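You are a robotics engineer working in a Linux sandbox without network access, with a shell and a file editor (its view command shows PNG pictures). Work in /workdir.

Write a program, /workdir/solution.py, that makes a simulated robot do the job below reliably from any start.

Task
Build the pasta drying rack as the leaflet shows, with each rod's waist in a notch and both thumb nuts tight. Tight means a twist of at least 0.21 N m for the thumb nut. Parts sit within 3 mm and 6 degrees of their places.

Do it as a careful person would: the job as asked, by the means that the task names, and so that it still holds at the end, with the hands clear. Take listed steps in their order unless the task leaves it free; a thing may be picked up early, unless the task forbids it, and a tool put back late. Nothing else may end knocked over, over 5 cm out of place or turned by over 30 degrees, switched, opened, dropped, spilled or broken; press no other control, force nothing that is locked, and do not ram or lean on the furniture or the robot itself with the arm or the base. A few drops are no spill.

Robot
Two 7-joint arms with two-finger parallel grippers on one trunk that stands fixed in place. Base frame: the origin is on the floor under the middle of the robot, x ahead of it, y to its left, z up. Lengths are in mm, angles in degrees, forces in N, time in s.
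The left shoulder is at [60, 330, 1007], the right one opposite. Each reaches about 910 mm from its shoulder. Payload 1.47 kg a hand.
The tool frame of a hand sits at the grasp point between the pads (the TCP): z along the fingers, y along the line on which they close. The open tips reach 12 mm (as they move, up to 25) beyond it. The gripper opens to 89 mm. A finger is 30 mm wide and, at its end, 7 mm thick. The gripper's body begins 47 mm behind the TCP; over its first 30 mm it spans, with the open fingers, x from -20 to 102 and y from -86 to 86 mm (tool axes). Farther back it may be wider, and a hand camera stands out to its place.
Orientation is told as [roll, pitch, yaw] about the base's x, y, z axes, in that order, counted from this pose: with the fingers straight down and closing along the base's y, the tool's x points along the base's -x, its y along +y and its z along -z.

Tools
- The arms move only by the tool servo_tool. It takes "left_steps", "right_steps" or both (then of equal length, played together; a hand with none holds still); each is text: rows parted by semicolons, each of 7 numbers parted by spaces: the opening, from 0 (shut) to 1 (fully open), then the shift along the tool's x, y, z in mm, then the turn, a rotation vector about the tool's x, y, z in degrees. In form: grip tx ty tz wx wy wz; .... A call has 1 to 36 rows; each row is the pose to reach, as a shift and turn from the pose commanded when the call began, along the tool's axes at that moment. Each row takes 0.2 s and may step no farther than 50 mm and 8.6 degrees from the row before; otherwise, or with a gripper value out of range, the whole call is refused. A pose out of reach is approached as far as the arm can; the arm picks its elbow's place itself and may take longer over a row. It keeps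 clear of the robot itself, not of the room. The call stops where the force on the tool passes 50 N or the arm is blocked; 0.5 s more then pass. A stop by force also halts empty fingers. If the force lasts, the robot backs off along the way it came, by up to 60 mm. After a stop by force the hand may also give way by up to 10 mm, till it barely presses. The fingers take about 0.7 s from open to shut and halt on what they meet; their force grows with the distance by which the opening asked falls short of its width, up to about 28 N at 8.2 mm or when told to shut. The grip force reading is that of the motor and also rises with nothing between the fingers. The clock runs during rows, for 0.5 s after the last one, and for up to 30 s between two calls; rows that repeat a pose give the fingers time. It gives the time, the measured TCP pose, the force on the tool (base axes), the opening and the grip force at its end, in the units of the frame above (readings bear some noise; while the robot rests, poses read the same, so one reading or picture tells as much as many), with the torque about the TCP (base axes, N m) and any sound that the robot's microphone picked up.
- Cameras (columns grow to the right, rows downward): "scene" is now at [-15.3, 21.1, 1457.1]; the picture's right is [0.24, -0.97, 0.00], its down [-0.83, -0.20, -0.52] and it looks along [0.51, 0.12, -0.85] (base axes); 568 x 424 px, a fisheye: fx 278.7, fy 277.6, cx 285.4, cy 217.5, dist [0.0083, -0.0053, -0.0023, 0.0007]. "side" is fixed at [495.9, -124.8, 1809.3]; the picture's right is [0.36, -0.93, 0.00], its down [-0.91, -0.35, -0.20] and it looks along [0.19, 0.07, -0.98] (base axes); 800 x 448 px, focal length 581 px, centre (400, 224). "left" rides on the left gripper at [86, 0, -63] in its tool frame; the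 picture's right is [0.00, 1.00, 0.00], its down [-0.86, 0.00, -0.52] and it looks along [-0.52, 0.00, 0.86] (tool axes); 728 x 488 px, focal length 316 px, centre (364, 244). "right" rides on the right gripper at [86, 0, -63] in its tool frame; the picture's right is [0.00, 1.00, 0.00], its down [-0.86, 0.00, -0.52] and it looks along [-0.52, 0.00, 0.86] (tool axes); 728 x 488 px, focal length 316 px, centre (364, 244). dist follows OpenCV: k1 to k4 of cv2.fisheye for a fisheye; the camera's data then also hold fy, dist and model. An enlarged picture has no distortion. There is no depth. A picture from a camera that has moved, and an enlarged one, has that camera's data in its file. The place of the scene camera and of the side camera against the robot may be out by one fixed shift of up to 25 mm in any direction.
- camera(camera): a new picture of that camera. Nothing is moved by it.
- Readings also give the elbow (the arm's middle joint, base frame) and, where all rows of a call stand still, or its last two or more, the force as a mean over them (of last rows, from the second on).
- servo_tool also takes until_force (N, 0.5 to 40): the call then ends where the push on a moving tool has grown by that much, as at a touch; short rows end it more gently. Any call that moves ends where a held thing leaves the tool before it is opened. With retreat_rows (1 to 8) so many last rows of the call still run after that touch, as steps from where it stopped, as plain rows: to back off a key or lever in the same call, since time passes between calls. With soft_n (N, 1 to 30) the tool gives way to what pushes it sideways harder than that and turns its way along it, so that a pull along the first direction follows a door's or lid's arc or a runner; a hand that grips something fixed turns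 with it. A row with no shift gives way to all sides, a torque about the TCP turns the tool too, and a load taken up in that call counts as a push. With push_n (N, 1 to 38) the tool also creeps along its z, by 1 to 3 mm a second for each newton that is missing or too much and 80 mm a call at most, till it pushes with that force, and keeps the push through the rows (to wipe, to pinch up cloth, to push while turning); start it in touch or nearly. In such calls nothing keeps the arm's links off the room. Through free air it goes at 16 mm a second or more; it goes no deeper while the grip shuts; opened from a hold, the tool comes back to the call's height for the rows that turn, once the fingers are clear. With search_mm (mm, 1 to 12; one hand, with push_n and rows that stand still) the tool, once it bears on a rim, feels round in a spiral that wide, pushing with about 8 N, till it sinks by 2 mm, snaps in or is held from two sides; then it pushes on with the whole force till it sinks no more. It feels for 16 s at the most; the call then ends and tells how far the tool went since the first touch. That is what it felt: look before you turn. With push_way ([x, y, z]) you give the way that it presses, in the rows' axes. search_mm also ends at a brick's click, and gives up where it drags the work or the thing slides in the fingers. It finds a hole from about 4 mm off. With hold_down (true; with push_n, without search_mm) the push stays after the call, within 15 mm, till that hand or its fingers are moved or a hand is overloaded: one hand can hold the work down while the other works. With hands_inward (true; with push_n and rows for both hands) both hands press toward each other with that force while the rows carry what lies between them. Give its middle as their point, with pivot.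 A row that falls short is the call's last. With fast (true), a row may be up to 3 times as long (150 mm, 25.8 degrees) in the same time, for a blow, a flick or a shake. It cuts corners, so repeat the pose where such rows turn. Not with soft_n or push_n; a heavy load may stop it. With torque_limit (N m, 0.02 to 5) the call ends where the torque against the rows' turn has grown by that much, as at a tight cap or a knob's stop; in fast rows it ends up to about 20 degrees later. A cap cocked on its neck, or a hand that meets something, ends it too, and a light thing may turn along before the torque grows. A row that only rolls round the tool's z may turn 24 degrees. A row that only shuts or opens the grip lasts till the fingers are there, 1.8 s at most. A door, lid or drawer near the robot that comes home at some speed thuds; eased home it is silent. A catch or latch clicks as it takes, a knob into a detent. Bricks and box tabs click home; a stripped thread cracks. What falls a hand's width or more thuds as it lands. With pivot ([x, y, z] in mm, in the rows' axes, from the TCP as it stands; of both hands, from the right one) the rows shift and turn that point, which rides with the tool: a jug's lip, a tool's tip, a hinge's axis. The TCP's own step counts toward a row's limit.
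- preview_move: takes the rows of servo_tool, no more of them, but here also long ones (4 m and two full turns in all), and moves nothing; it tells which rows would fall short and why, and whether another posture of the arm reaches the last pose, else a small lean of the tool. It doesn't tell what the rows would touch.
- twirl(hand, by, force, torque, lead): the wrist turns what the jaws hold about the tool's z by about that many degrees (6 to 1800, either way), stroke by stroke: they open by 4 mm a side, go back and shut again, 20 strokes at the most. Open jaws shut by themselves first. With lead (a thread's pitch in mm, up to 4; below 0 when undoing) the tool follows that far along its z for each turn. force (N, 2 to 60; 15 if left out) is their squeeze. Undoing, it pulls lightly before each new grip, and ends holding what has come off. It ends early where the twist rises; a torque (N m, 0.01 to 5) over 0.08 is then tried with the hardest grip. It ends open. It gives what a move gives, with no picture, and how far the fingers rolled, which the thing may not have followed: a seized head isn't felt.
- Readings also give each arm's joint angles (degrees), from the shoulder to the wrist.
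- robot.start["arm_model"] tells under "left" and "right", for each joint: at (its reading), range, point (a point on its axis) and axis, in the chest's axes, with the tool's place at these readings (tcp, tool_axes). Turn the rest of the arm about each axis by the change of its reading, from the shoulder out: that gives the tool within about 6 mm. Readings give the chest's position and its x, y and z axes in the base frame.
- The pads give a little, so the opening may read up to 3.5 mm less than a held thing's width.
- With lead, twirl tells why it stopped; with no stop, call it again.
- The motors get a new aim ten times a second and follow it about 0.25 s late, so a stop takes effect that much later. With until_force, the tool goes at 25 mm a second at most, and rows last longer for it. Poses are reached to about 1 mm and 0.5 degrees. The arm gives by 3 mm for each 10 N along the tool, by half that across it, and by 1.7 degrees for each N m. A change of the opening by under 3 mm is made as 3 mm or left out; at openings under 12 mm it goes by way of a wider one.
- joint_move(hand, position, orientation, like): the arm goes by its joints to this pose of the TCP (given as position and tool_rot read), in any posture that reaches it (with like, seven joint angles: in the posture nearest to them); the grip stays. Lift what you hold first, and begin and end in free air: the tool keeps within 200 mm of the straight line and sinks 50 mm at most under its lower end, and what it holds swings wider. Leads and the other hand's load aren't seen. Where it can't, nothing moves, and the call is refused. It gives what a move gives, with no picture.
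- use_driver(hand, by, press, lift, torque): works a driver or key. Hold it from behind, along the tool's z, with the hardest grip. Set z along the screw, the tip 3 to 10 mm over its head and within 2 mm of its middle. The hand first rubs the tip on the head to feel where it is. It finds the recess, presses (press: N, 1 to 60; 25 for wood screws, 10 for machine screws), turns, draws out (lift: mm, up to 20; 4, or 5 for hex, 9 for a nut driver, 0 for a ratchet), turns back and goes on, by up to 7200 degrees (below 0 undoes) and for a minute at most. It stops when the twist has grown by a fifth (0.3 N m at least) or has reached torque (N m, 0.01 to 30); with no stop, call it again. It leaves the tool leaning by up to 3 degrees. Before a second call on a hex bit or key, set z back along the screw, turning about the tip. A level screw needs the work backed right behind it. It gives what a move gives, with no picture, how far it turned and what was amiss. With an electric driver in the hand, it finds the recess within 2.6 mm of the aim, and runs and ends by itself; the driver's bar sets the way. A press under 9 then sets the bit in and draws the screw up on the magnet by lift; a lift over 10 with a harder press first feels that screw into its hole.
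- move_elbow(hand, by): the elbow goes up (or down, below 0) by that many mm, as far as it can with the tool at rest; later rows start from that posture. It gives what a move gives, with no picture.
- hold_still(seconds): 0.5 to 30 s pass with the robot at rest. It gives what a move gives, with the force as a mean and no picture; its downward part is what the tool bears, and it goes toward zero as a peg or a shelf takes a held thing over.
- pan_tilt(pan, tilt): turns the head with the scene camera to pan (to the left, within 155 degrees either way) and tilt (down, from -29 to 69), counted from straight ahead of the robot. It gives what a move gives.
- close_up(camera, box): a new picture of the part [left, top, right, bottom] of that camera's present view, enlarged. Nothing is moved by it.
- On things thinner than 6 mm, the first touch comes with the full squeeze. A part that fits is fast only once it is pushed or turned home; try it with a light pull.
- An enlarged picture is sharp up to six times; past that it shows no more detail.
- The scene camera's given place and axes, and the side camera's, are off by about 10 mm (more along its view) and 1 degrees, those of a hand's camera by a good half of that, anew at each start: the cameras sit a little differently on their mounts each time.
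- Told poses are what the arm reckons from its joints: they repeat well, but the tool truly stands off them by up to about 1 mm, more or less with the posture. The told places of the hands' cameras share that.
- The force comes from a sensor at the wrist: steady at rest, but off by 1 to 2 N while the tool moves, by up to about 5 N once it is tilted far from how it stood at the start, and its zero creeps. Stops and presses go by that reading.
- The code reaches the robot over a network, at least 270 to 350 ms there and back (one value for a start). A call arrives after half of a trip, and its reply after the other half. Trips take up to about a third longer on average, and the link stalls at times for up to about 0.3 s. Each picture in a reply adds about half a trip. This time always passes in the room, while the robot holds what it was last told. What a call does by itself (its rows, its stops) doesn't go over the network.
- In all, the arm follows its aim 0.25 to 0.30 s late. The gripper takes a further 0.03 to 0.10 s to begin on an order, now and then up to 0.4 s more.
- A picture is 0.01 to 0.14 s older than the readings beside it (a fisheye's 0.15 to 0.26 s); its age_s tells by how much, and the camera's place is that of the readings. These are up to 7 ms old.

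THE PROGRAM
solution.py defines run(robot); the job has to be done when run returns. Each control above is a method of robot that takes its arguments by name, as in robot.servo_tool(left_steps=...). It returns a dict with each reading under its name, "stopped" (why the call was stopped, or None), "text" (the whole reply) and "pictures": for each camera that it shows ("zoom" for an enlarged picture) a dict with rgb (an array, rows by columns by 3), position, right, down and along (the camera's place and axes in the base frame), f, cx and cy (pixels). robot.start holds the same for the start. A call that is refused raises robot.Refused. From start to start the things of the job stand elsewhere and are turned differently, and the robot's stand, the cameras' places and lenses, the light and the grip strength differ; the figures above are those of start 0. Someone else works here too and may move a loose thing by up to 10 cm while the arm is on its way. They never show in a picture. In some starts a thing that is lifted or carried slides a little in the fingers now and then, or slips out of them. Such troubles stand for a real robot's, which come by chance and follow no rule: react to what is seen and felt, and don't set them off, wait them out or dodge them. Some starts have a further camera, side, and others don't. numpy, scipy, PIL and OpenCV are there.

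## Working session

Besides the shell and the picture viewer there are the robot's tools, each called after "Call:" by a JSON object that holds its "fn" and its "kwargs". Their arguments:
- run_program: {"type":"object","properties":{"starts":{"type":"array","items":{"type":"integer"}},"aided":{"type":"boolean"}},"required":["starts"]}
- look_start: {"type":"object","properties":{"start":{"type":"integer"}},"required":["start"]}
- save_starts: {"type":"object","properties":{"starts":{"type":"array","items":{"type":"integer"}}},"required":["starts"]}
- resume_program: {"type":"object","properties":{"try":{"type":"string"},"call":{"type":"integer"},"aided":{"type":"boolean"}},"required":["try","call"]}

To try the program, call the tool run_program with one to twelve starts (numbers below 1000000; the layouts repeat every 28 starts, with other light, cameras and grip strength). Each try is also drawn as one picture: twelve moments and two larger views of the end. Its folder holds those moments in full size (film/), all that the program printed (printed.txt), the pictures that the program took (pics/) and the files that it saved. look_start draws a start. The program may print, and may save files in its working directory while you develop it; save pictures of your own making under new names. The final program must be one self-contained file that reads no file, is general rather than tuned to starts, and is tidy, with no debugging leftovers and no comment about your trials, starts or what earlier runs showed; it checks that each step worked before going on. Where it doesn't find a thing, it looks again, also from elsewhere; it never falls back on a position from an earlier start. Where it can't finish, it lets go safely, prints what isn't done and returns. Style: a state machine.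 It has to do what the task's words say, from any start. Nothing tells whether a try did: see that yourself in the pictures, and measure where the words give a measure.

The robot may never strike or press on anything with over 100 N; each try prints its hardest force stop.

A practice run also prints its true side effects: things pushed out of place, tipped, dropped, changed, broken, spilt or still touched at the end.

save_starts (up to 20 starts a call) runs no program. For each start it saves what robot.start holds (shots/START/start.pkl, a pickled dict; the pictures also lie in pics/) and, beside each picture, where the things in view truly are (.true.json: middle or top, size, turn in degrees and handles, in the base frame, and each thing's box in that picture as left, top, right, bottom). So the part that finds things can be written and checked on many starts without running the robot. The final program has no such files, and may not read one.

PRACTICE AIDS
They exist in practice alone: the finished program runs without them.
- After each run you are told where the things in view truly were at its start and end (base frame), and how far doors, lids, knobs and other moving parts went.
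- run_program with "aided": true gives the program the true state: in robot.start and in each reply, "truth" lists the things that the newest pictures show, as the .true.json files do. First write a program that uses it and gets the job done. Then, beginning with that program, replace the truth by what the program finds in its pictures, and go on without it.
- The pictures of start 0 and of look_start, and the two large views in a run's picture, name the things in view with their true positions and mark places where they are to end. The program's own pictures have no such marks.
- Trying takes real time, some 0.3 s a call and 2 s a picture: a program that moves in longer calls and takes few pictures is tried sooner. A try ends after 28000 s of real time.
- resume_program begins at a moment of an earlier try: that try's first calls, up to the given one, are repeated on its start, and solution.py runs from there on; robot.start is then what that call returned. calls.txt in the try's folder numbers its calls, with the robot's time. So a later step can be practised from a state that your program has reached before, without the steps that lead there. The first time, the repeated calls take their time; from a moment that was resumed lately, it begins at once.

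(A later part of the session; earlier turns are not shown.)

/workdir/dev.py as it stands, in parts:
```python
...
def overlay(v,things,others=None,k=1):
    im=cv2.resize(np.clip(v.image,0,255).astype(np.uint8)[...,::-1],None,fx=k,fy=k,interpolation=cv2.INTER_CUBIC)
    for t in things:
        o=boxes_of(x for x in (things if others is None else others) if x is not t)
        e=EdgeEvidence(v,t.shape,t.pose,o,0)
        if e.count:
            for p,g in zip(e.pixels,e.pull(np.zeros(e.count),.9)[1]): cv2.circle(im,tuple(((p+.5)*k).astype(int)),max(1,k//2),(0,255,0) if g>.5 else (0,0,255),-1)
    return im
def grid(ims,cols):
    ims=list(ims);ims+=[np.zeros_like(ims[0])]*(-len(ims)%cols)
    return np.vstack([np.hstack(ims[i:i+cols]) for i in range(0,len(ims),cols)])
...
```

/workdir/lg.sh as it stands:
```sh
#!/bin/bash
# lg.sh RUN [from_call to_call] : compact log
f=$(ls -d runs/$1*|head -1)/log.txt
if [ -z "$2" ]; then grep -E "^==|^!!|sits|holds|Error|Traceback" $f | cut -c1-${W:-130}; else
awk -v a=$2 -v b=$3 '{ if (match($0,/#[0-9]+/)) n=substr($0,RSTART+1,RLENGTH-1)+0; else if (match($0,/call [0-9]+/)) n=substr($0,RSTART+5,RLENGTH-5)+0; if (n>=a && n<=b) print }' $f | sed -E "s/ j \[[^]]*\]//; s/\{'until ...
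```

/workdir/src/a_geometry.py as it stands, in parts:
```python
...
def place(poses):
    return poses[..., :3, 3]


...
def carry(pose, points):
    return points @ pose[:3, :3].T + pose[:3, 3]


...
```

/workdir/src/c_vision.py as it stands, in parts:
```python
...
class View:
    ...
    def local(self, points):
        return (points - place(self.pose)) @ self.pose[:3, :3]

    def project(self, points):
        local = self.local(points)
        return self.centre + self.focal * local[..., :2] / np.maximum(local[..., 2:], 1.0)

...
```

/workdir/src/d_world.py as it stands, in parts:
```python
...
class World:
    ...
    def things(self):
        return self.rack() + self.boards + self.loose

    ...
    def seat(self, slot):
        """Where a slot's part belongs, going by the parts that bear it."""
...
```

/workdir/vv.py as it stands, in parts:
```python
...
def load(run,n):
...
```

Call:
{"fn": "run_program", "kwargs": {"starts": [28,52,47,36,54,38], "aided": true}}

```text
start 28: the program ran to its end; ended at 1666 s after 884 calls; force stops 0; side effects: none; picture: runs/024_start28/film.png
truly, at the start (base frame, mm): pasta rack base middle [762.0, -49.0, 754.0], turned -91.0 degrees; square post middle [707.0, -358.0, 771.0], turned -90.0 degrees; square post middle [707.0, -408.0, 771.0], turned -90.0 degrees; notched beam middle [705.0, -246.0, 770.0], turned 0.0 degrees; clamp rail middle [705.0, -304.0, 766.0], turned 0.0 degrees; drying rod middle [675.0, 369.0, 768.0], turned -82.0 degrees; drying rod middle [679.0, 338.0, 768.0], turned -82.0 degrees; drying rod middle [683.0, 308.0, 768.0], turned -82.0 degrees; drying rod middle [688.0, 277.0, 768.0], turned -82.0 degrees; drying rod middle [692.0, 246.0, 768.0], turned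 -82.0 degrees; drying rod middle [696.0, 215.0, 768.0], turned -82.0 degrees; drying rod middle [700.0, 185.0, 768.0], turned -82.0 degrees; drying rod middle [704.0, 154.0, 768.0], turned -82.0 degrees; thumb nut middle [696.0, -493.0, 753.0], turned -1.0 degrees; thumb nut middle [776.0, -511.0, 748.0], turned 28.0 degrees; rack rod board middle [690.0, 261.0, 754.0], turned -82.0 degrees
truly, at the end (base frame, mm): pasta rack base middle [605.0, -49.0, 754.0], turned -91.0 degrees; square post middle [602.0, -167.0, 868.0], turned -3.0 degrees; square post middle [607.0, 68.0, 868.0], turned -3.0 degrees; notched beam middle [604.0, -49.0, 961.0], turned 89.0 degrees; clamp rail middle [604.0, -49.0, 977.0], turned 89.0 degrees; drying rod middle [605.0, 45.0, 966.0], turned -89.0 degrees; drying rod middle [604.0, 18.0, 966.0], turned -91.0 degrees; drying rod middle [604.0, -8.0, 966.0], turned -91.0 degrees; drying rod middle [604.0, -35.0, 966.0], turned -91.0 degrees; drying rod middle [604.0, -63.0, 966.0], turned -91.0 degrees; drying rod middle [603.0, -90.0, 966.0], turned -91.0 degrees; drying rod middle [604.0, -116.0, 966.0], turned -91.0 degrees; drying rod middle [602.0, -143.0, 966.0], turned -91.0 degrees; thumb nut middle [607.0, 68.0, 991.0], turned 81.0 degrees; thumb nut middle [602.0, -167.0, 991.0], turned -1.0 degrees; rack rod board middle [690.0, 261.0, 754.0], turned -82.0 degrees
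Setback in pick: the rod slipped out of the fingers.
Setback in inspect: the rod 1 does not show in its seat.
Setback in pick: the fingers did not close on the nut as they should.
Setback in inspect: the left arm finds no place to look from.
Setback in inspect: the right arm finds no place to look from.
Setback in inspect: the left arm finds no place to look from.
Setback in inspect: the right arm finds no place to look from.
Setback in inspect: the left arm finds no place to look from.
calls 884 real 2810

start 52: the program ran to its end; ended at 1749 s after 955 calls; force stops 0; side effects: none; picture: runs/024_start52/film.png
truly, at the start (base frame, mm): pasta rack base middle [778.0, -52.0, 754.0], turned -94.0 degrees; square post middle [707.0, -358.0, 771.0], turned -90.0 degrees; square post middle [707.0, -408.0, 771.0], turned -90.0 degrees; notched beam middle [705.0, -246.0, 770.0], turned 0.0 degrees; clamp rail middle [705.0, -304.0, 766.0], turned 0.0 degrees; drying rod middle [714.0, 384.0, 768.0], turned -99.0 degrees; drying rod middle [709.0, 353.0, 768.0], turned -99.0 degrees; drying rod middle [705.0, 323.0, 768.0], turned -99.0 degrees; drying rod middle [700.0, 292.0, 768.0], turned -99.0 degrees; drying rod middle [695.0, 261.0, 768.0], turned -99.0 degrees; drying rod middle [690.0, 231.0, 768.0], turned -99.0 degrees; drying rod middle [686.0, 200.0, 768.0], turned -99.0 degrees; drying rod middle [681.0, 170.0, 768.0], turned -99.0 degrees; thumb nut middle [769.0, -513.0, 748.0], turned -104.0 degrees; thumb nut middle [620.0, -517.0, 748.0], turned 125.0 degrees; rack frame board middle [705.0, -350.0, 750.0], turned -90.0 degrees
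truly, at the end (base frame, mm): pasta rack base middle [604.0, -50.0, 754.0], turned -92.0 degrees; square post middle [601.0, -168.0, 868.0], turned -3.0 degrees; square post middle [608.0, 68.0, 868.0], turned -4.0 degrees; notched beam middle [604.0, -50.0, 961.0], turned 89.0 degrees; clamp rail middle [605.0, -50.0, 977.0], turned 88.0 degrees; drying rod middle [606.0, 44.0, 966.0], turned -91.0 degrees; drying rod middle [605.0, 17.0, 966.0], turned -90.0 degrees; drying rod middle [605.0, -10.0, 966.0], turned -90.0 degrees; drying rod middle [604.0, -37.0, 966.0], turned -91.0 degrees; drying rod middle [603.0, -64.0, 966.0], turned -91.0 degrees; drying rod middle [604.0, -91.0, 966.0], turned -90.0 degrees; drying rod middle [603.0, -118.0, 966.0], turned -90.0 degrees; drying rod middle [602.0, -145.0, 966.0], turned -91.0 degrees; thumb nut middle [608.0, 68.0, 991.0], turned -124.0 degrees; thumb nut middle [601.0, -168.0, 991.0], turned 89.0 degrees; rack rod board middle [698.0, 277.0, 754.0], turned -99.0 degrees
Setback in insert: the rail does not go into its seat.
Setback in inspect: the right nut does not show in its seat.
Setback in inspect: the right arm finds no place to look from.
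Setback in inspect: the left arm finds no place to look from.
Setback in inspect: the right arm finds no place to look from.
Setback in inspect: the left arm finds no place to look from.
calls 955 real 3169

start 47: the program ran to its end; ended at 1487 s after 792 calls; force stops 0; side effects: none; picture: runs/024_start47/film.png
truly, at the start (base frame, mm): pasta rack base middle [734.0, -50.0, 754.0], turned -84.0 degrees; square post middle [697.0, -369.0, 771.0], turned -94.0 degrees; square post middle [693.0, -419.0, 771.0], turned -94.0 degrees; notched beam middle [701.0, -257.0, 770.0], turned -4.0 degrees; clamp rail middle [698.0, -315.0, 766.0], turned -4.0 degrees; drying rod middle [703.0, 375.0, 768.0], turned -88.0 degrees; drying rod middle [704.0, 345.0, 768.0], turned -88.0 degrees; drying rod middle [705.0, 314.0, 768.0], turned -88.0 degrees; drying rod middle [706.0, 283.0, 768.0], turned -88.0 degrees; drying rod middle [707.0, 252.0, 768.0], turned -88.0 degrees; drying rod middle [708.0, 221.0, 768.0], turned -88.0 degrees; drying rod middle [710.0, 190.0, 768.0], turned -88.0 degrees; drying rod middle [711.0, 159.0, 768.0], turned -88.0 degrees; thumb nut middle [559.0, -162.0, 748.0], turned -18.0 degrees; thumb nut middle [751.0, -546.0, 748.0], turned -67.0 degrees; rack rod board middle [707.0, 267.0, 754.0], turned -88.0 degrees
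truly, at the end (base frame, mm): pasta rack base middle [604.0, -51.0, 754.0], turned -90.0 degrees; square post middle [604.0, -169.0, 868.0], turned -2.0 degrees; square post middle [604.0, 67.0, 868.0], turned -2.0 degrees; notched beam middle [604.0, -51.0, 961.0], turned 90.0 degrees; clamp rail middle [604.0, -51.0, 977.0], turned 90.0 degrees; drying rod middle [603.0, 43.0, 966.0], turned -88.0 degrees; drying rod middle [603.0, 17.0, 966.0], turned -89.0 degrees; drying rod middle [604.0, -10.0, 966.0], turned -89.0 degrees; drying rod middle [604.0, -38.0, 966.0], turned -90.0 degrees; drying rod middle [604.0, -65.0, 966.0], turned -90.0 degrees; drying rod middle [605.0, -92.0, 966.0], turned -90.0 degrees; drying rod middle [605.0, -119.0, 966.0], turned -89.0 degrees; drying rod middle [606.0, -146.0, 966.0], turned -89.0 degrees; thumb nut middle [604.0, -169.0, 991.0], turned -73.0 degrees; thumb nut middle [604.0, 66.0, 991.0], turned -76.0 degrees; rack rod board middle [707.0, 267.0, 754.0], turned -88.0 degrees
Setback in tighten: the left nut did not run down tight.
Setback in inspect: the left arm finds no place to look from.
Setback in inspect: the right arm finds no place to look from.
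Setback in inspect: the left arm finds no place to look from.
Setback in inspect: the right arm finds no place to look from.
Setback in inspect: the left arm finds no place to look from.
calls 792 real 2513

start 36: the program ran to its end; ended at 386 s after 216 calls; force stops 0; side effects: none; picture: runs/024_start36/film.png
truly, at the start (base frame, mm): pasta rack base middle [734.0, -250.0, 754.0], turned -86.0 degrees; square post middle [728.0, -565.0, 771.0], turned -92.0 degrees; square post middle [726.0, -615.0, 771.0], turned -92.0 degrees; notched beam middle [730.0, -453.0, 770.0], turned -2.0 degrees; clamp rail middle [728.0, -511.0, 766.0], turned -2.0 degrees; drying rod middle [673.0, 197.0, 768.0], turned -84.0 degrees; drying rod middle [677.0, 166.0, 768.0], turned -84.0 degrees; drying rod middle [680.0, 135.0, 768.0], turned -84.0 degrees; drying rod middle [684.0, 104.0, 768.0], turned -84.0 degrees; drying rod middle [687.0, 73.0, 768.0], turned -84.0 degrees; drying rod middle [691.0, 43.0, 768.0], turned -84.0 degrees; drying rod middle [694.0, 12.0, 768.0], turned -84.0 degrees; drying rod middle [697.0, -19.0, 768.0], turned -84.0 degrees; thumb nut middle [750.0, -701.0, 750.0], turned 122.0 degrees; thumb nut middle [591.0, -693.0, 750.0], turned -109.0 degrees
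truly, at the end (base frame, mm): pasta rack base middle [668.0, -252.0, 754.0], turned -88.0 degrees; square post middle [728.0, -565.0, 771.0], turned -92.0 degrees; square post middle [726.0, -615.0, 771.0], turned -92.0 degrees; notched beam middle [730.0, -453.0, 770.0], turned -2.0 degrees; clamp rail middle [728.0, -511.0, 766.0], turned -2.0 degrees; drying rod middle [673.0, 197.0, 768.0], turned -84.0 degrees; drying rod middle [677.0, 166.0, 768.0], turned -84.0 degrees; drying rod middle [680.0, 135.0, 768.0], turned -84.0 degrees; drying rod middle [684.0, 104.0, 768.0], turned -84.0 degrees; drying rod middle [687.0, 73.0, 768.0], turned -84.0 degrees; drying rod middle [691.0, 43.0, 768.0], turned -84.0 degrees; drying rod middle [694.0, 12.0, 768.0], turned -84.0 degrees; drying rod middle [697.0, -19.0, 768.0], turned -84.0 degrees; thumb nut middle [750.0, -701.0, 750.0], turned 122.0 degrees; thumb nut middle [591.0, -693.0, 750.0], turned -109.0 degrees; rack frame board middle [726.0, -557.0, 750.0], turned -92.0 degrees
Setback in draw_base: the base is not where it was seen.
Setback in draw_base: the base is not where it was seen.
Setback in draw_base: the base is not where it was seen.
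Setback in draw_base: the base is not where it was seen.
Setback in draw_base: the base is not where it was seen.
calls 216 real 488

start 54: the program ran to its end; ended at 498 s after 299 calls; force stops 0; side effects: none; picture: runs/024_start54/film.png
truly, at the start (base frame, mm): pasta rack base middle [745.0, -243.0, 754.0], turned -91.0 degrees; square post middle [727.0, -572.0, 771.0], turned -93.0 degrees; square post middle [724.0, -622.0, 771.0], turned -93.0 degrees; notched beam middle [730.0, -460.0, 770.0], turned -3.0 degrees; clamp rail middle [727.0, -518.0, 766.0], turned -3.0 degrees; drying rod middle [687.0, 196.0, 768.0], turned -88.0 degrees; drying rod middle [688.0, 165.0, 768.0], turned -88.0 degrees; drying rod middle [689.0, 134.0, 768.0], turned -88.0 degrees; drying rod middle [690.0, 103.0, 768.0], turned -88.0 degrees; drying rod middle [691.0, 72.0, 768.0], turned -88.0 degrees; drying rod middle [692.0, 41.0, 768.0], turned -88.0 degrees; drying rod middle [693.0, 10.0, 768.0], turned -88.0 degrees; drying rod middle [694.0, -21.0, 768.0], turned -88.0 degrees; thumb nut middle [790.0, -735.0, 748.0], turned 124.0 degrees; thumb nut middle [570.0, -700.0, 748.0], turned 161.0 degrees
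truly, at the end (base frame, mm): pasta rack base middle [693.0, -248.0, 754.0], turned -90.0 degrees; square post middle [727.0, -572.0, 771.0], turned -93.0 degrees; square post middle [724.0, -622.0, 771.0], turned -93.0 degrees; notched beam middle [730.0, -460.0, 770.0], turned -3.0 degrees; clamp rail middle [727.0, -518.0, 766.0], turned -3.0 degrees; drying rod middle [687.0, 196.0, 768.0], turned -88.0 degrees; drying rod middle [688.0, 165.0, 768.0], turned -88.0 degrees; drying rod middle [689.0, 134.0, 768.0], turned -88.0 degrees; drying rod middle [690.0, 103.0, 768.0], turned -88.0 degrees; drying rod middle [691.0, 72.0, 768.0], turned -88.0 degrees; drying rod middle [692.0, 41.0, 768.0], turned -88.0 degrees; drying rod middle [693.0, 10.0, 768.0], turned -88.0 degrees; drying rod middle [694.0, -21.0, 768.0], turned -88.0 degrees; thumb nut middle [790.0, -735.0, 748.0], turned 124.0 degrees; thumb nut middle [570.0, -700.0, 748.0], turned 161.0 degrees; rack rod board middle [691.0, 88.0, 754.0], turned -88.0 degrees
Setback in draw_base: the fingers met something on their way to the base.
Setback in draw_base: the base is not where it was seen.
Setback in draw_base: the base is not where it was seen.
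Setback in draw_base: the base is not where it was seen.
Setback in draw_base: the base is not where it was seen.
calls 299 real 605

start 38: the program ran to its end; ended at 1619 s after 851 calls; force stops 0; side effects: none; picture: runs/024_start38/film.png
truly, at the start (base frame, mm): pasta rack base middle [751.0, -97.0, 754.0], turned -88.0 degrees; square post middle [705.0, -424.0, 771.0], turned -78.0 degrees; square post middle [715.0, -473.0, 771.0], turned -78.0 degrees; notched beam middle [678.0, -315.0, 770.0], turned 12.0 degrees; clamp rail middle [691.0, -372.0, 766.0], turned 12.0 degrees; drying rod middle [697.0, 319.0, 768.0], turned -94.0 degrees; drying rod middle [695.0, 288.0, 768.0], turned -94.0 degrees; drying rod middle [693.0, 257.0, 768.0], turned -94.0 degrees; drying rod middle [691.0, 226.0, 768.0], turned -94.0 degrees; drying rod middle [688.0, 195.0, 768.0], turned -94.0 degrees; drying rod middle [686.0, 165.0, 768.0], turned -94.0 degrees; drying rod middle [684.0, 134.0, 768.0], turned -94.0 degrees; drying rod middle [682.0, 103.0, 768.0], turned -94.0 degrees; thumb nut middle [538.0, -468.0, 753.0], turned -85.0 degrees; thumb nut middle [831.0, -532.0, 751.0], turned -111.0 degrees; rack frame board middle [700.0, -416.0, 750.0], turned -78.0 degrees
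truly, at the end (base frame, mm): pasta rack base middle [605.0, -103.0, 754.0], turned -87.0 degrees; square post middle [611.0, -220.0, 868.0], turned 1.0 degrees; square post middle [599.0, 15.0, 868.0], turned 1.0 degrees; notched beam middle [605.0, -102.0, 961.0], turned 93.0 degrees; clamp rail middle [605.0, -102.0, 977.0], turned 93.0 degrees; drying rod middle [601.0, -8.0, 966.0], turned -87.0 degrees; drying rod middle [602.0, -35.0, 966.0], turned -87.0 degrees; drying rod middle [603.0, -62.0, 966.0], turned -87.0 degrees; drying rod middle [605.0, -89.0, 966.0], turned -89.0 degrees; drying rod middle [606.0, -116.0, 966.0], turned -87.0 degrees; drying rod middle [607.0, -143.0, 966.0], turned -87.0 degrees; drying rod middle [608.0, -170.0, 966.0], turned -87.0 degrees; drying rod middle [609.0, -197.0, 966.0], turned -87.0 degrees; thumb nut middle [599.0, 15.0, 991.0], turned -153.0 degrees; thumb nut middle [611.0, -220.0, 991.0], turned -177.0 degrees; rack frame board middle [700.0, -416.0, 750.0], turned -78.0 degrees
Setback in draw_base: the base is not where it was seen.
Setback in draw_base: the base is not where it was seen.
Setback in set_down: the nut does not show in the fingers as it should.
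Setback in inspect: the right arm finds no place to look from.
Setback in inspect: the left arm finds no place to look from.
Setback in inspect: the right arm finds no place to look from.
Setback in inspect: the left arm finds no place to look from.
Setback in inspect: the right arm finds no place to look from.
calls 851 real 2741
```

```bash
cd /workdir && W=260 ./lg.sh 024_start36 22 75 | grep -v "^ *\(rod\|post\|beam\|rail\|nut\|frame\) " ; cat vv.py
```

```text
 #22 servo l n8 [638.6,60.1,1000.6] [-0.1,30.9,-180.0] F [-0.3,-0.3,0.5] w 88.8 t32 
 #24 picture left
 base [ 733.8 -249.9 754.8] x[-0.076 0.997 -0. ] z[-0. 0. 1.] like 0.90
== choose call 24 real 71 
== draw_base call 24 real 71 
 #26 servo l n15 [420.0,540.5,1060.9] [0.0,15.1,-160.0] F [-0.2,-0.3,0.5] w 88.8 t54 
 #28 servo r n15 [823.0,-243.1,852.7] [0.1,25.8,-175.4] F [-0.1,-0.2,-0.2] w 88.8 t59 
 #30 picture right
 rack [('base',[-0.4,-0.4,-0.3])] like [0.98] base [ 733.5 -250.3 754.5] 94.43 tips []
 #31 servo r n3 [823.0,-242.0,807.6] [0.1,25.8,-175.4] F [0.0,0.0,-0.1] w 88.8 t63 
 #32 servo r n2 [823.3,-242.9,807.0] [0.1,25.8,-175.4] F [-0.1,-0.4,0.1] w 88.8 t64 
 #33 servo r n8 uf8 [823.3,-243.1,777.0] [0.1,25.8,-175.4] F [-0.1,0.0,0.2] w 88.8 t67 
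 #34 servo r n21 [690.5,-247.3,783.7] [-0.2,15.1,-178.6] F [4.7,-0.4,7.6] w 89.3 t72 
 #35 servo r n5 [685.6,-247.8,804.7] [-0.3,14.3,-178.7] F [0.0,-0.3,0.0] w 88.8 t74 
 #36 servo r n3 [684.5,-247.4,835.1] [-0.2,13.9,-178.7] F [0.2,-0.3,-0.1] w 88.8 t75 
 #38 servo r n6 [539.9,-251.5,943.3] [-0.2,14.0,-178.7] F [0.1,-0.1,0.1] w 88.8 t77 
 #40 picture right
 #42 servo r n4 [635.2,-187.4,909.7] [-0.2,13.8,-178.6] F [0.0,-0.3,-0.4] w 88.8 t81 
 #44 picture right
 rack [('base',[6.6,-11.0,-0.3])] like [0.0] base [ 600.6 -260.9 754.5] 92.7 tips []
!! SETBACK the base is not where it was seen
== recover call 44 real 117 
== survey call 44 real 117 
 #46 servo r n13 [579.5,-620.6,997.4] [0.1,31.0,-180.0] F [-0.2,-0.2,-0.2] w 88.8 t87 
 #48 picture right
 #50 servo r n7 [640.9,-399.9,997.7] [0.2,31.0,-180.0] F [-0.2,-0.3,0.0] w 88.8 t91 
 #52 picture right
 #54 servo r n7 [581.4,-180.8,997.4] [0.2,31.0,-180.0] F [0.2,-0.2,0.0] w 88.8 t96 
 #56 picture right
 #58 servo r n11 [419.3,-540.3,1059.1] [-0.3,15.0,160.1] F [-0.2,-0.1,0.1] w 88.8 t101 
 #60 servo l n9 [579.3,296.4,1008.4] [0.3,30.8,-179.7] F [-0.4,-0.2,0.4] w 88.8 t104 
 #62 picture left
 #64 servo l n8 [639.4,56.7,1007.1] [-0.5,31.0,179.4] F [-0.3,-0.7,0.3] w 88.8 t108 
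 #66 picture left
 base [ 724.8 -250.2 754.4] x[-0.068 0.998 -0. ] z[-0. 0. 1.] like 0.90
== choose call 66 real 164 
== draw_base call 66 real 164 
 #68 servo l n15 [419.9,540.0,1059.7] [0.1,14.8,-160.2] F [-0.1,-0.3,0.4] w 88.8 t132 
 #69 move_ r n1 [419.5,-540.2,1059.2] [-0.3,15.0,160.1] F [-0.2,-0.3,0.1] w 88.8 t133 
 #71 servo r n15 [816.1,-245.9,849.6] [0.4,21.8,-176.2] F [-0.1,-0.4,0.0] w 88.8 t137 
 #73 picture right
 rack [('base',[-1.0,0.0,-0.1])] like [0.98] base [ 723.9 -250.2 754.3] 93.88 tips []
 #74 servo r n3 [814.1,-244.1,807.0] [0.0,22.2,-176.1] F [0.3,-0.3,-0.1] w 88.8 t141 
 #75 servo r n8 uf8 [814.6,-244.4,777.4] [-0.1,22.2,-176.1] F [0.2,-0.5,0.3] w 88.8 t143 
# python3 vv.py run n1 n2 ... : overlay of the believed world on saved views
from dev import *
_S = {s.name: s for s in (BASE, POST, BEAM, RAIL, ROD, NUT, FRAME_BOARD, ROD_BOARD)}
def load(run,n):
    d=pickle.load(open(glob.glob(f'/workdir/runs/{run}*')[0]+'/v%04d.pkl'%n,'rb'))
    st=d['state'];W=World();mk=lambda t:t and Thing(_S[t[0]],t[1])
    W.base,W.boards,W.loose=mk(st['base']),[mk(t) for t in st['boards']],[mk(t) for t in st['loose']]
    for s,(t,tight) in zip(W.slots,st['slots']): s.thing,s.tight=mk(t),tight
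    L=FakeLink();L.readings=st['readings'];A=[Arm(L,W,s) for s in('right','left')];A[0].other,A[1].other=A[1],A[0]
    for a,e in zip(A,st['arms']):
        a.mount,a.white,a.opening,a.hold,a.held_width=e['mount'],e['white'],e['opening'],e['hold'],e['held_width']
        a.held=None if e['held'] is None else W.loose[e['held']]
    a=A[d['side']=='left'];pic=dict(d['pic'],rgb=cv2.imdecode(d['pic']['rgb'],1)[...,::-1].copy())
    if a.white is None: a.white=table_colour([pic])
    v=a.view(pic,a.pose(),a.reading('gripper_width'))
    return v,W,a,d
if __name__=='__main__':
    ims=[]
    for n in map(int,sys.argv[2:]):
        v,W,a,d=load(sys.argv[1],n)
        im=overlay(v,W.things());cv2.putText(im,str(n),(5,20),0,.6,(255,255,0),2);ims.append(im)
    cv2.imwrite('/workdir/v/o.png',grid(ims,min(2,len(ims))))
```

```bash
cd /workdir && for s in 28 52 47 36 54 38; do echo "--- $s"; awk '/== draw_base/{p=1} /== (choose|recover)/{p=0} p' runs/024_start$s/log.txt | grep -E "n(8|21|1[0-9]) .*uf|until_force|n21|n20|rack|SETB" | sed -E "s/ j \[[^]]*\]//; s/\{'until_force': ([0-9.]+)\}/uf\1/; s/ +/ /g; s/, /,/g" | cut -c1-150 | head -24; done
```

```text
--- 28
 rack [('base',[-0.4,-0.8,-0.0])] like [0.97] base [761.6 -50.3 755.6] 89.48 tips []
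 #32 servo r n8 uf8 [850.4,-51.7,780.5] [-0.1,46.0,179.4] F [-1.5,-1.2,-0.5] w 88.8 t68 
 #33 servo r n21 [685.5,-51.5,784.2] [-0.6,46.5,178.9] F [3.9,-0.6,3.5] w 88.8 t73 
 rack [('base',[10.7,0.5,-1.5])] like [0.94] base [604.7 -48.9 754.1] 88.86 tips []
--- 52
 rack [('base',[-0.4,0.0,0.0])] like [0.96] base [777.5 -52. 755.1] 85.82 tips []
 #35 servo r n8 uf8 [863.4,-87.7,780.1] [0.2,46.1,175.9] F [-0.6,-0.2,-0.8] w 88.9 t71 
 #36 servo r n21 [684.2,-84.2,783.7] [-0.4,42.3,178.2] F [5.8,0.2,2.0] w 88.9 t76 
 rack [('base',[10.1,1.6,-0.7])] like [0.96] base [604.1 -50.4 754.4] 88.15 tips []
--- 47
 rack [('base',[-0.3,0.6,-0.0])] like [0.86] base [734. -49.1 755. ] 96.54 tips []
 #73 servo r n8 uf8 [822.4,-39.0,779.1] [-0.1,34.1,-173.6] F [0.2,1.3,0.8] w 88.7 t124 
 #74 servo r n21 [687.6,-49.8,784.2] [-0.1,34.2,-180.0] F [7.3,1.4,4.8] w 88.7 t129 
 rack [('base',[10.2,-1.1,-1.0])] like [0.95] base [604.2 -50.8 754.1] 90.01 tips []
--- 36
 rack [('base',[-0.4,-0.4,-0.3])] like [0.98] base [ 733.5 -250.3 754.5] 94.43 tips []
 #33 servo r n8 uf8 [823.3,-243.1,777.0] [0.1,25.8,-175.4] F [-0.1,0.0,0.2] w 88.8 t67 
 #34 servo r n21 [690.5,-247.3,783.7] [-0.2,15.1,-178.6] F [4.7,-0.4,7.6] w 89.3 t72 
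 rack [('base',[6.6,-11.0,-0.3])] like [0.0] base [ 600.6 -260.9 754.5] 92.7 tips []
!! SETBACK the base is not where it was seen
 rack [('base',[-1.0,0.0,-0.1])] like [0.98] base [ 723.9 -250.2 754.3] 93.88 tips []
 #75 servo r n8 uf8 [814.6,-244.4,777.4] [-0.1,22.2,-176.1] F [0.2,-0.5,0.3] w 88.8 t143 
 #76 servo r n21 [689.9,-248.8,783.6] [-0.3,14.9,-179.0] F [4.5,-0.1,7.1] w 89.3 t148 
 rack [('base',[-4.6,-10.0,-0.1])] like [0.0] base [ 589.4 -260.2 754.3] 92.39 tips []
!! SETBACK the base is not where it was seen
 rack [('base',[-0.6,-0.3,-0.2])] like [0.98] base [ 713. -251.1 754.7] 93.42 tips []
 #118 servo r n8 uf8 [803.2,-245.8,777.0] [-0.5,22.1,-176.7] F [-0.1,-0.1,0.3] w 88.8 t220 
 #119 servo r n21 [689.9,-251.2,783.7] [0.1,14.6,-179.7] F [4.0,0.2,7.3] w 89.3 t225 
 rack [('base',[-1.4,1.1,-0.2])] like [0.02] base [ 592.6 -249.7 754.7] 83.11 tips []
!! SETBACK the base is not where it was seen
 rack [('base',[-0.5,-0.1,-0.3])] like [0.95] base [ 699.3 -251.7 754.6] 93.15 tips []
 #162 servo r n8 uf8 [789.5,-246.0,776.7] [0.1,22.0,-176.6] F [-0.1,-0.1,0.4] w 88.8 t297 
 #163 servo r n21 [689.3,-251.4,783.8] [-0.1,15.0,-179.9] F [3.0,-0.4,8.0] w 89.3 t302 
 rack [('base',[4.2,-3.8,-0.6])] like [0.12] base [ 598.2 -255.4 754.3] 92.22 tips []
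!! SETBACK the base is not where it was seen
 rack [('base',[-0.2,-0.7,-0.2])] like [0.95] base [ 684.5 -252.3 754.4] 92.29 tips []
 #205 servo r n8 uf8 [775.0,-249.1,777.1] [0.1,22.1,-177.4] F [-0.5,-0.1,0.3] w 88.8 t370 
 #206 servo r n21 [690.4,-248.0,783.6] [0.1,14.8,-177.6] F [4.3,0.1,8.4] w 89.3 t374 
 rack [('base',[-8.2,-3.7,-0.5])] like [0.12] base [ 585.8 -255.2 754.2] 92.15 tips []
--- 54
 rack [('base',[-0.3,-0.2,-0.3])] like [0.98] base [ 745.4 -242.7 754.5] 89.34 tips []
 #35 servo r n8 uf8 [836.0,-243.9,785.8] [0.0,26.5,179.3] F [-1.8,1.5,2.6] w 88.8 t69 stopped in row 8 (right hand): the force on the tool changed by 
!! SETBACK the fingers met something on their way to the base
 rack [('base',[-0.5,0.3,-0.2])] like [0.97] base [ 824.8 -249.9 754.6] 87.19 tips []
 #69 servo r n8 uf8 [827.5,-132.3,789.4] [0.2,30.0,177.2] F [-1.2,1.2,1.3] w 0.0 t134 
 rack [('base',[1.1,1.3,-0.3])] like [0.97] base [ 802.5 -247.6 754.5] 94.96 tips []
 rack [('base',[-0.1,-0.1,-0.0])] like [0.97] base [ 802.4 -247.8 754.5] 94.98 tips []
 #86 servo r n8 uf8 [810.8,-365.1,789.4] [-0.3,22.1,-175.2] F [-1.0,1.1,0.6] w 0.0 t157 
 rack [('base',[9.8,0.6,0.0])] like [0.29] base [ 785.4 -247.9 754.5] 87.16 tips []
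!! SETBACK the base is not where it was seen
 rack [('base',[0.7,0.1,-0.0])] like [0.97] base [ 799.2 -247.9 754.4] 94.0 tips []
 #130 servo r n8 uf8 [806.1,-365.3,789.8] [0.1,22.1,-176.1] F [-1.0,0.9,0.9] w 0.0 t231 
 rack [('base',[8.5,1.6,0.5])] like [0.28] base [ 780.4 -247.9 754.9] 85.28 tips []
!! SETBACK the base is not where it was seen
 rack [('base',[3.6,0.2,-0.2])] like [0.96] base [ 796. -248.3 754.9] 92.86 tips []
 #174 servo r n8 uf8 [800.8,-366.5,791.2] [0.3,22.1,-176.8] F [-0.8,1.0,0.8] w 0.0 t305 
 rack [('base',[20.4,1.1,-0.7])] like [0.97] base [ 792.9 -248.5 754.4] 91.61 tips []
 rack [('base',[-0.1,0.1,-0.0])] like [0.97] base [ 792.7 -248.5 754.4] 91.59 tips []
 #193 servo r n8 uf8 [794.4,-366.6,790.0] [0.0,22.2,-178.6] F [-0.9,1.2,1.0] w 0.0 t330 
 rack [('base',[16.3,1.2,0.0])] like [0.98] base [ 789.1 -248.4 754.4] 90.39 tips []
 rack [('base',[-0.2,0.1,0.1])] like [0.97] base [ 788.9 -248.3 754.5] 90.38 tips []
 #210 servo r n8 uf8 [788.2,-366.2,789.8] [0.0,21.9,-179.8] F [-1.0,1.1,0.9] w 0.0 t353 
 rack [('base',[16.8,1.8,0.1])] like [0.98] base [ 786.2 -248.1 754.5] 89.37 tips []
 rack [('base',[-0.2,-0.0,-0.1])] like [0.98] base [ 786. -248.1 754.4] 89.43 tips []
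--- 38
 rack [('base',[-0.3,0.7,-0.3])] like [0.97] base [751.5 -96.3 755.9] 92.4 tips []
 #33 servo r n8 uf8 [840.7,-92.3,780.3] [-0.2,33.9,-177.7] F [-0.8,-0.6,0.2] w 88.8 t68 
 #34 servo r n21 [688.6,-97.9,786.7] [-0.1,26.9,179.6] F [3.9,-0.5,7.2] w 88.8 t74 
 rack [('base',[-10.1,-6.8,-1.4])] like [0.28] base [ 583.9 -103.8 754.8] 92.02 tips []
!! SETBACK the base is not where it was seen
 rack [('base',[-0.0,0.2,-0.4])] like [0.99] base [ 643. -100.8 755.5] 94.1 tips []
 #78 servo r n8 uf8 [732.8,-94.0,777.9] [0.1,22.1,-176.1] F [-0.4,-0.9,0.7] w 88.8 t154 
 #79 servo r n21 [689.0,-98.3,784.9] [0.0,18.6,-178.5] F [3.8,-0.4,7.3] w 89.2 t159 
 rack [('base',[0.6,-2.3,-1.3])] like [0.4] base [ 594.6 -103.2 754.6] 92.25 tips []
!! SETBACK the base is not where it was seen
 rack [('base',[-1.0,-2.3,-0.0])] like [0.83] base [ 616.6 -104.6 755.6] 92.31 tips []
 #117 servo l n8 uf8 [704.6,-101.6,780.0] [0.0,42.0,-177.5] F [0.0,-0.2,0.5] w 88.8 t226 
 #118 servo l n21 [687.0,-96.5,783.8] [0.1,42.5,-177.2] F [6.0,0.3,2.8] w 88.3 t232 
 rack [('base',[10.8,-1.3,-1.6])] like [0.96] base [ 604.8 -103.6 754.1] 92.7 tips []
```

```bash
cd /workdir && for s in 28 52 47 38; do echo "--- $s"; grep -n -B7 "!! SETBACK" runs/024_start$s/log.txt | grep -vE "^--" | sed -E "s/ j \[[^]]*\]//; s/\{'until_force': ([0-9.]+)\}/uf\1/; s/ +/ /g; s/, /,/g" | awk '{a[NR]=$0} /SETBACK/{ if ($0 !~ /no place|base is not/) {for(i=NR-7;i<=NR;i++) print a[i]; print ""} }' | cut -c1-200; done
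```

```text
--- 28
408- relocate rod [-0.3 -0. -0.1] [679. 338. 768.] x[0.991 0.134 0.001] z[-0.001 -0. 1. ] like 0.90
409- #386 servo l n2 [626.1,331.2,814.3] [-0.2,10.2,-172.5] F [1.2,-0.2,0.5] w 22.4 t604 
410- #387 servo l n2 [625.7,330.3,815.4] [-0.2,10.1,-172.5] F [0.9,0.1,0.8] w 22.4 t605 
411- #388 servo l n2 [625.9,330.6,814.2] [-0.2,10.1,-172.5] F [1.1,0.0,0.5] w 22.4 t606 
412- #389 servo l n7 uf4 [630.2,331.2,789.5] [-0.2,10.1,-172.5] F [0.7,-0.1,0.6] w 22.4 t609 
413- #390 servo l n2 [630.4,332.0,789.6] [0.0,10.0,-172.2] F [0.6,-0.5,0.8] w 11.5 t610 
414- #391 servo l n5 [630.0,331.9,819.7] [0.0,10.1,-172.3] F [0.8,-0.3,0.5] w 0.0 t612 stopped in row 5 (left hand): the held thing left the tool; the commanded pose is now the measured one 
415:!! SETBACK the rod slipped out of the fingers

531- #490 servo l n5 [515.4,-46.6,1155.1] [0.0,9.7,178.6] F [0.6,0.0,0.6] w 18.8 t767 
532- #492 picture left
533- #494 servo l n5 [515.0,91.8,1202.5] [0.0,9.7,178.6] F [0.6,-0.3,0.4] w 18.8 t772 
534- #496 picture left
535- rack [('base',[0.4,-0.2,-0.6]),('post',[0.2,-0.3,-0.3]),('post',[0.1,0.3,-0.8]),('beam',[0.3,-0.2,-0.7])] like [0.94] base [605.6 -49.5 754.4] 88.95 tips [array([607.4,68.7,991. ]),array([ 604. ,
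536- sits rod 1 False [-0.7 0.8 3.1] 178.9
537- holds rod 1 False like 0.53
538:!! SETBACK the rod 1 does not show in its seat

763- relocate nut [-0.1 -0.1 0.3] [633.9 260.8 762.4] x[ 1. 0. -0.] z[ 0. -0. 1.] like 0.93
764- #702 servo l n3 [633.4,260.4,811.4] [0.1,-0.1,179.7] F [0.5,-0.5,0.3] w 39.2 t1243 
765- #704 picture left
766- relocate nut [0.1 0. 0.1] [634. 260.9 762.5] x[ 1. -0. 0.] z[-0. -0. 1.] like 0.54
767- #705 servo l n2 [634.1,261.0,807.4] [0.1,-0.1,179.7] F [0.4,-0.5,0.4] w 39.2 t1246 
768- #706 servo l n7 uf4 [634.3,260.7,780.9] [0.1,-0.1,179.7] F [0.5,-0.8,0.2] w 39.2 t1248 
769- #707 servo l n2 [634.4,261.0,781.1] [0.1,-0.1,-179.8] F [0.4,-0.7,0.3] w 0.0 t1250 
770:!! SETBACK the fingers did not close on the nut as they should

--- 52
560- #537 servo r n3 [562.7,-252.0,1068.0] [-0.5,8.8,-91.6] F [-0.8,-0.2,-0.4] w 26.0 t852 
561- #539 picture right
562- #541 servo r n7 [569.0,-20.7,1068.6] [-0.4,8.8,-91.6] F [-0.3,-0.3,-0.4] w 26.0 t856 
563- #543 picture right
564- #545 servo r n3 [642.8,-21.9,1068.3] [-0.5,8.8,-91.6] F [-0.5,-0.8,-0.8] w 26.0 t860 
565- #547 picture right
566- rack [('base',[0.1,-0.0,0.3]),('post',[-0.1,-0.0,0.6]),('post',[0.5,-0.6,0.6]),('beam',[0.3,-0.1,0.5])] like [0.76] base [605.1 -50. 753.2] 88.12 tips [array([607.8,67.6,992.4]),array([ 602.4,-16
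567:!! SETBACK the rail does not go into its seat

894- holds rod 7 True like 0.78
895- sits rod 8 True [-1.1 1.8 0.6] 178.5
896- holds rod 8 True like 0.83
897- sits rail True [-0.6 -0.8 -0.5] 1.1
898- holds rail True like 0.76
899- sits right nut False [-2.7 -2.2 0.2] 1.2
900- holds right nut False like 0.40
901:!! SETBACK the right nut does not show in its seat

--- 47
681- #647 twirl l n1 [603.6,67.0,1011.6] [0.3,0.4,-20.4] F [0.0,-0.3,-0.6] w 39.1 t1240 ['fingers rolled: 890.0','strokes: 6']
682- #648 servo l n2 [603.3,66.0,1015.5] [-0.1,-0.1,-20.4] F [-0.3,-0.3,-0.2] w 39.1 t1241 
683- #649 twirl l n1 [603.4,67.0,1015.0] [-0.1,-0.1,37.8] F [0.0,0.2,-0.4] w 39.1 t1266 the twist at the wrist rose to the torque asked for ['fingers rolled: 142.0','strokes: 3','stopped: the twist at
684- #650 servo l n2 [604.0,65.6,1015.3] [-0.1,-0.1,37.8] F [-0.1,0.2,-0.1] w 39.1 t1267 
685- #651 servo l n7 [603.9,66.2,1085.4] [-0.1,-0.1,37.8] F [-0.1,0.0,-0.4] w 39.1 t1270 
686- #653 picture left
687- holds left nut False like 0.01
688:!! SETBACK the left nut did not run down tight

--- 38
736- #690 preview right hand would fall short: row 22 (row 22: the arm is stretched; short by 52.0 mm and 0.0 degrees; another posture of the arm reaches the last pose)
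737- #692 servo r n17 [464.8,-513.2,955.3] [-26.8,-1.7,93.1] F [-1.1,0.1,0.7] w 28.1 t1232 
738- #693 servo r n13 [419.5,-539.0,1059.9] [0.2,15.1,159.8] F [-0.6,0.3,0.5] w 28.1 t1235 
739- #694 joint r n1 [420.2,-540.4,1059.4] [0.2,15.1,159.7] F [-0.6,0.2,0.6] w 28.1 t1236 
740- #696 servo r n14 [627.0,-610.2,798.6] [0.0,20.4,-134.8] F [-0.7,-0.5,1.0] w 28.1 t1240 
741- #698 picture right
742- hold change [0. 0. 0.] [0. 0. 0.] like 0.00 0.38 0.38
743:!! SETBACK the nut does not show in the fingers as it should
```

```bash
cd /workdir && cat t30.py | head -20; cat > t33.py <<'E'
# t33.py RUN:n:what ... zoomed raw + overlay round a believed thing
from vv import *
ims=[]
for arg in sys.argv[1:]:
    run,n,what=arg.split(':');n=int(n)
    v,W,a,d=load(run,n)
    if what=='held': p=place(a.held.pose)
    elif what[0]=='s': p=place(W.slots[int(what[1:])].thing.pose) if W.slots[int(what[1:])].thing else place(W.seat(W.slots[int(what[1:])]))
    else: p=np.array(list(map(float,what.split(','))))
    c=v.project(p);r=int(np.clip(32*v.focal/v.local(p)[2],30,160))
    raw=np.clip(cv2.imdecode(d['pic']['rgb'],1),0,255);ov=overlay(v,W.things())
    M=np.array([[150/r,0,150-c[0]*150/r],[0,150/r,150-c[1]*150/r]])
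    for im in (raw,ov):
        o=cv2.warpAffine(im,M,(300,300),flags=cv2.INTER_CUBIC);cv2.putText(o,run[-2:]+':%d'%n,(3,14),0,.45,(255,255,0),1);ims.append(o)
cv2.imwrite('v/o.png',grid(ims,4))
E
python3 t33.py 024_start28:701:634,261,762 024_start28:704:634,261,762 024_start47:653:s13 024_start38:698:held 2>&1 | tail -3; grep -n "picture" runs/024_start52/log.txt | awk -F: '$1>870 && $1<895'
```

```text
from vv import *
def crop(v,t,k=3,R=48):
    g=v.image;v.image=np.clip(g*1.3,0,255);c=v.project(place(t.pose)).astype(int);im=overlay(v,[t],[],k);v.image=g
    im=cv2.copyMakeBorder(im,R*k,R*k,R*k,R*k,0);return im[c[1]*k:(c[1]+2*R)*k,c[0]*k:(c[0]+2*R)*k]
if __name__=='__main__':
    ims=[]
    for run,ns,p in (('022_start0',(30,34),(696,-493,753)),('022_start0',(70,74),(696,-493,753))):
        L=[load(run,n) for n in ns];views=[l[0] for l in L];W=L[0][1];nut=min((t for t in W.loose if t.shape is NUT),key=lambda t:length(place(t.pose)-p))
        for s in (1,-1):
            t=Thing(NUT,frame(Z,s*Y,np.add(p,(0,2*s,0))));l=locate(views,t,W.others(nut),6);print(pp(t.pose),round(l,2));ims+=[crop(v,t) for v in views]
        t=Thing(NUT,nut.pose);l=locate_nut(views,t,W.others(nut));print('best',pp(t.pose),round(l,2));ims+=[crop(v,t) for v in views]
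    cv2.imwrite('v/o.png',grid(ims,6))
873:  #856 picture left
879:  #860 picture left
```

View /workdir/v/o.png

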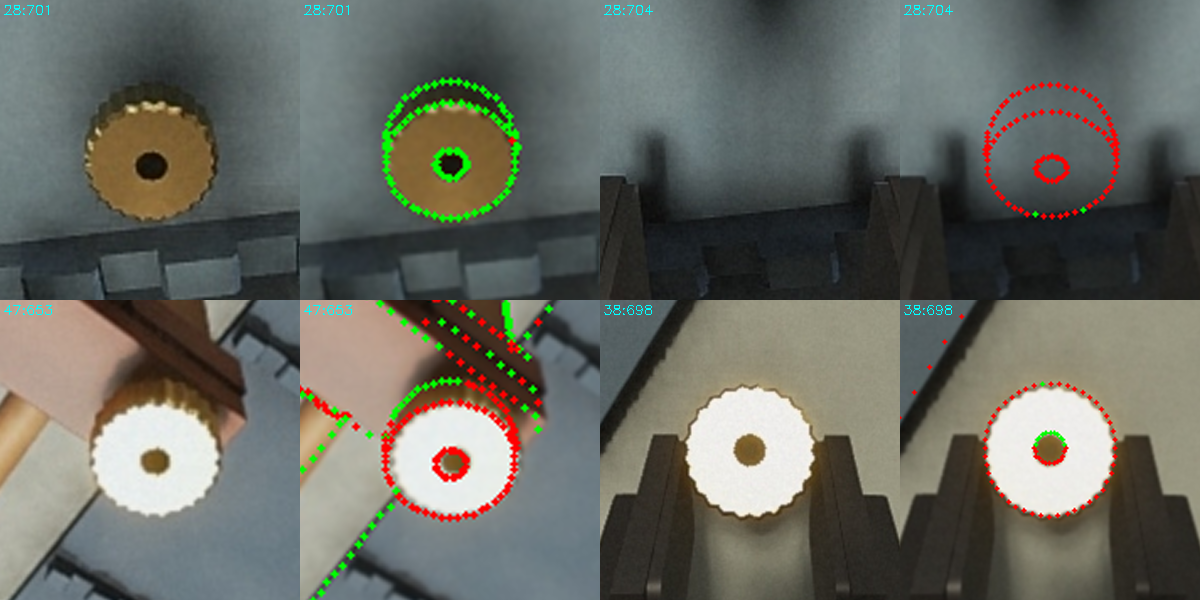

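```bash
cd /workdir && cat > t34.py <<'E'
from vv import *
for run,n,p in (('024_start47',653,'s13'),('024_start38',698,'held')):
    v,W,a,d=load(run,n);t=a.held if p=='held' else W.slots[13].thing
    c=v.project(carry(t.pose,np.array([8,0,6.]))).astype(int);print(run,v.image[c[1],c[0]],a.white,v.image.reshape(-1,3).max(0))
for r in sorted(glob.glob('runs/02[2-4]*'))+sorted(glob.glob('runs/019*')):
    out={}
    for f in sorted(glob.glob(r+'/v*.pkl'))[6::3]:
        d=pickle.load(open(f,'rb'));im=cv2.GaussianBlur(cv2.imdecode(d['pic']['rgb'],1)[...,::-1].astype(np.float32),(0,0),1.5)
        o=out.setdefault(d['side'],[np.zeros(3),d['state']['arms'][d['side']=='left']['white'],[]]);o[0]=np.maximum(o[0],im.reshape(-1,3).max(0));o[2].append(np.percentile(im[:300].mean(2),60))
    print(r,*['%s max %s white %s p60 %s'%(s,o[0].round(),o[1],np.percentile(o[2],[5,50,95]).round()) for s,o in out.items()])
E
python3 t34.py
```

```text
024_start47 [232.09384 237.25226 233.36029] [180. 181. 168.] [239.14969 240.49991 240.5878 ]
024_start38 [238.51526 237.52495 233.97108] [171. 167. 147.] [245.65259 241.50517 239.57904]
runs/022_start0 right max [250. 249. 244.] white [146. 138. 119.] p60 [ 98. 127. 138.] left max [227. 196. 173.] white [174. 164. 140.] p60 [140. 142. 142.]
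runs/022_start10 right max [255. 255. 254.] white [164. 162. 144.] p60 [111. 139. 155.] left max [222. 192. 180.] white [187. 183. 163.] p60 [139. 146. 152.]
runs/022_start11 right max [254. 253. 247.] white [173. 166. 144.] p60 [142. 143. 150.]
runs/022_start16 right max [255. 255. 239.] white [213. 210. 185.] p60 [162. 166. 182.]
runs/022_start26 right max [255. 254. 251.] white [200. 192. 174.] p60 [136. 168. 180.] left max [255. 255. 255.] white [225. 214. 195.] p60 [147. 147. 147.]
runs/022_start27 left max [230. 207. 197.] white [171. 158. 138.] p60 [ 97. 139. 146.] right max [239. 242. 244.] white [162. 159. 137.] p60 [106. 133. 149.]
runs/023_start0 right max [250. 248. 248.] white [146. 141. 121.] p60 [128. 131. 140.]
runs/023_start10 right max [255. 255. 255.] white [164. 162. 144.] p60 [ 92. 145. 164.]
runs/023_start26 right max [255. 255. 255.] white [201. 192. 174.] p60 [119. 163. 178.]
runs/024_start28 right max [255. 255. 253.] white [213. 205. 181.] p60 [123. 170. 194.] left max [255. 249. 242.] white [189. 185. 166.] p60 [127. 152. 192.]
runs/024_start36 right max [235. 207. 187.] white [169. 165. 144.] p60 [108. 131. 153.] left max [255. 255. 233.] white [171. 178. 164.] p60 [133. 171. 173.]
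runs/024_start38 right max [255. 255. 255.] white [171. 167. 147.] p60 [ 91. 127. 154.] left max [255. 254. 243.] white [207. 201. 181.] p60 [130. 143. 193.]
runs/024_start47 left max [255. 240. 230.] white [180. 181. 168.] p60 [114. 123. 170.] right max [255. 253. 253.] white [189. 187. 171.] p60 [104. 149. 178.]
runs/024_start52 right max [255. 254. 253.] white [173. 170. 154.] p60 [ 98. 124. 154.] left max [255. 252. 252.] white [177. 171. 156.] p60 [ 99. 117. 162.]
runs/024_start54 right max [255. 236. 209.] white [179. 174. 154.] p60 [151. 161. 174.] left max [254. 240. 212.] white [186. 183. 163.] p60 [124. 135. 174.]
runs/019_start0 right max [249. 249. 250.] white [146. 139. 120.] p60 [104. 129. 147.] left max [231. 201. 177.] white [174. 166. 141.] p60 [146. 146. 146.]
runs/019_start10 right max [255. 254. 253.] white [164. 162. 143.] p60 [100. 121. 153.] left max [241. 228. 221.] white [178. 175. 156.] p60 [ 99. 109. 155.]
runs/019_start19 right max [255. 254. 253.] white [198. 188. 166.] p60 [126. 165. 174.] left max [232. 203. 183.] white [176. 170. 155.] p60 [142. 144. 146.]
runs/019_start24 right max [254. 255. 254.] white [169. 164. 147.] p60 [117. 142. 166.] left max [237. 202. 189.] white [171. 165. 149.] p60 [137. 148. 159.]
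runs/019_start26 right max [255. 255. 254.] white [201. 192. 174.] p60 [122. 151. 188.] left max [255. 255. 248.] white [224. 213. 195.] p60 [154. 161. 204.]
runs/019_start8 right max [220. 209. 198.] white [158. 161. 143.] p60 [117. 134. 137.] left max [254. 240. 205.] white [173. 173. 152.] p60 [120. 138. 157.]
```

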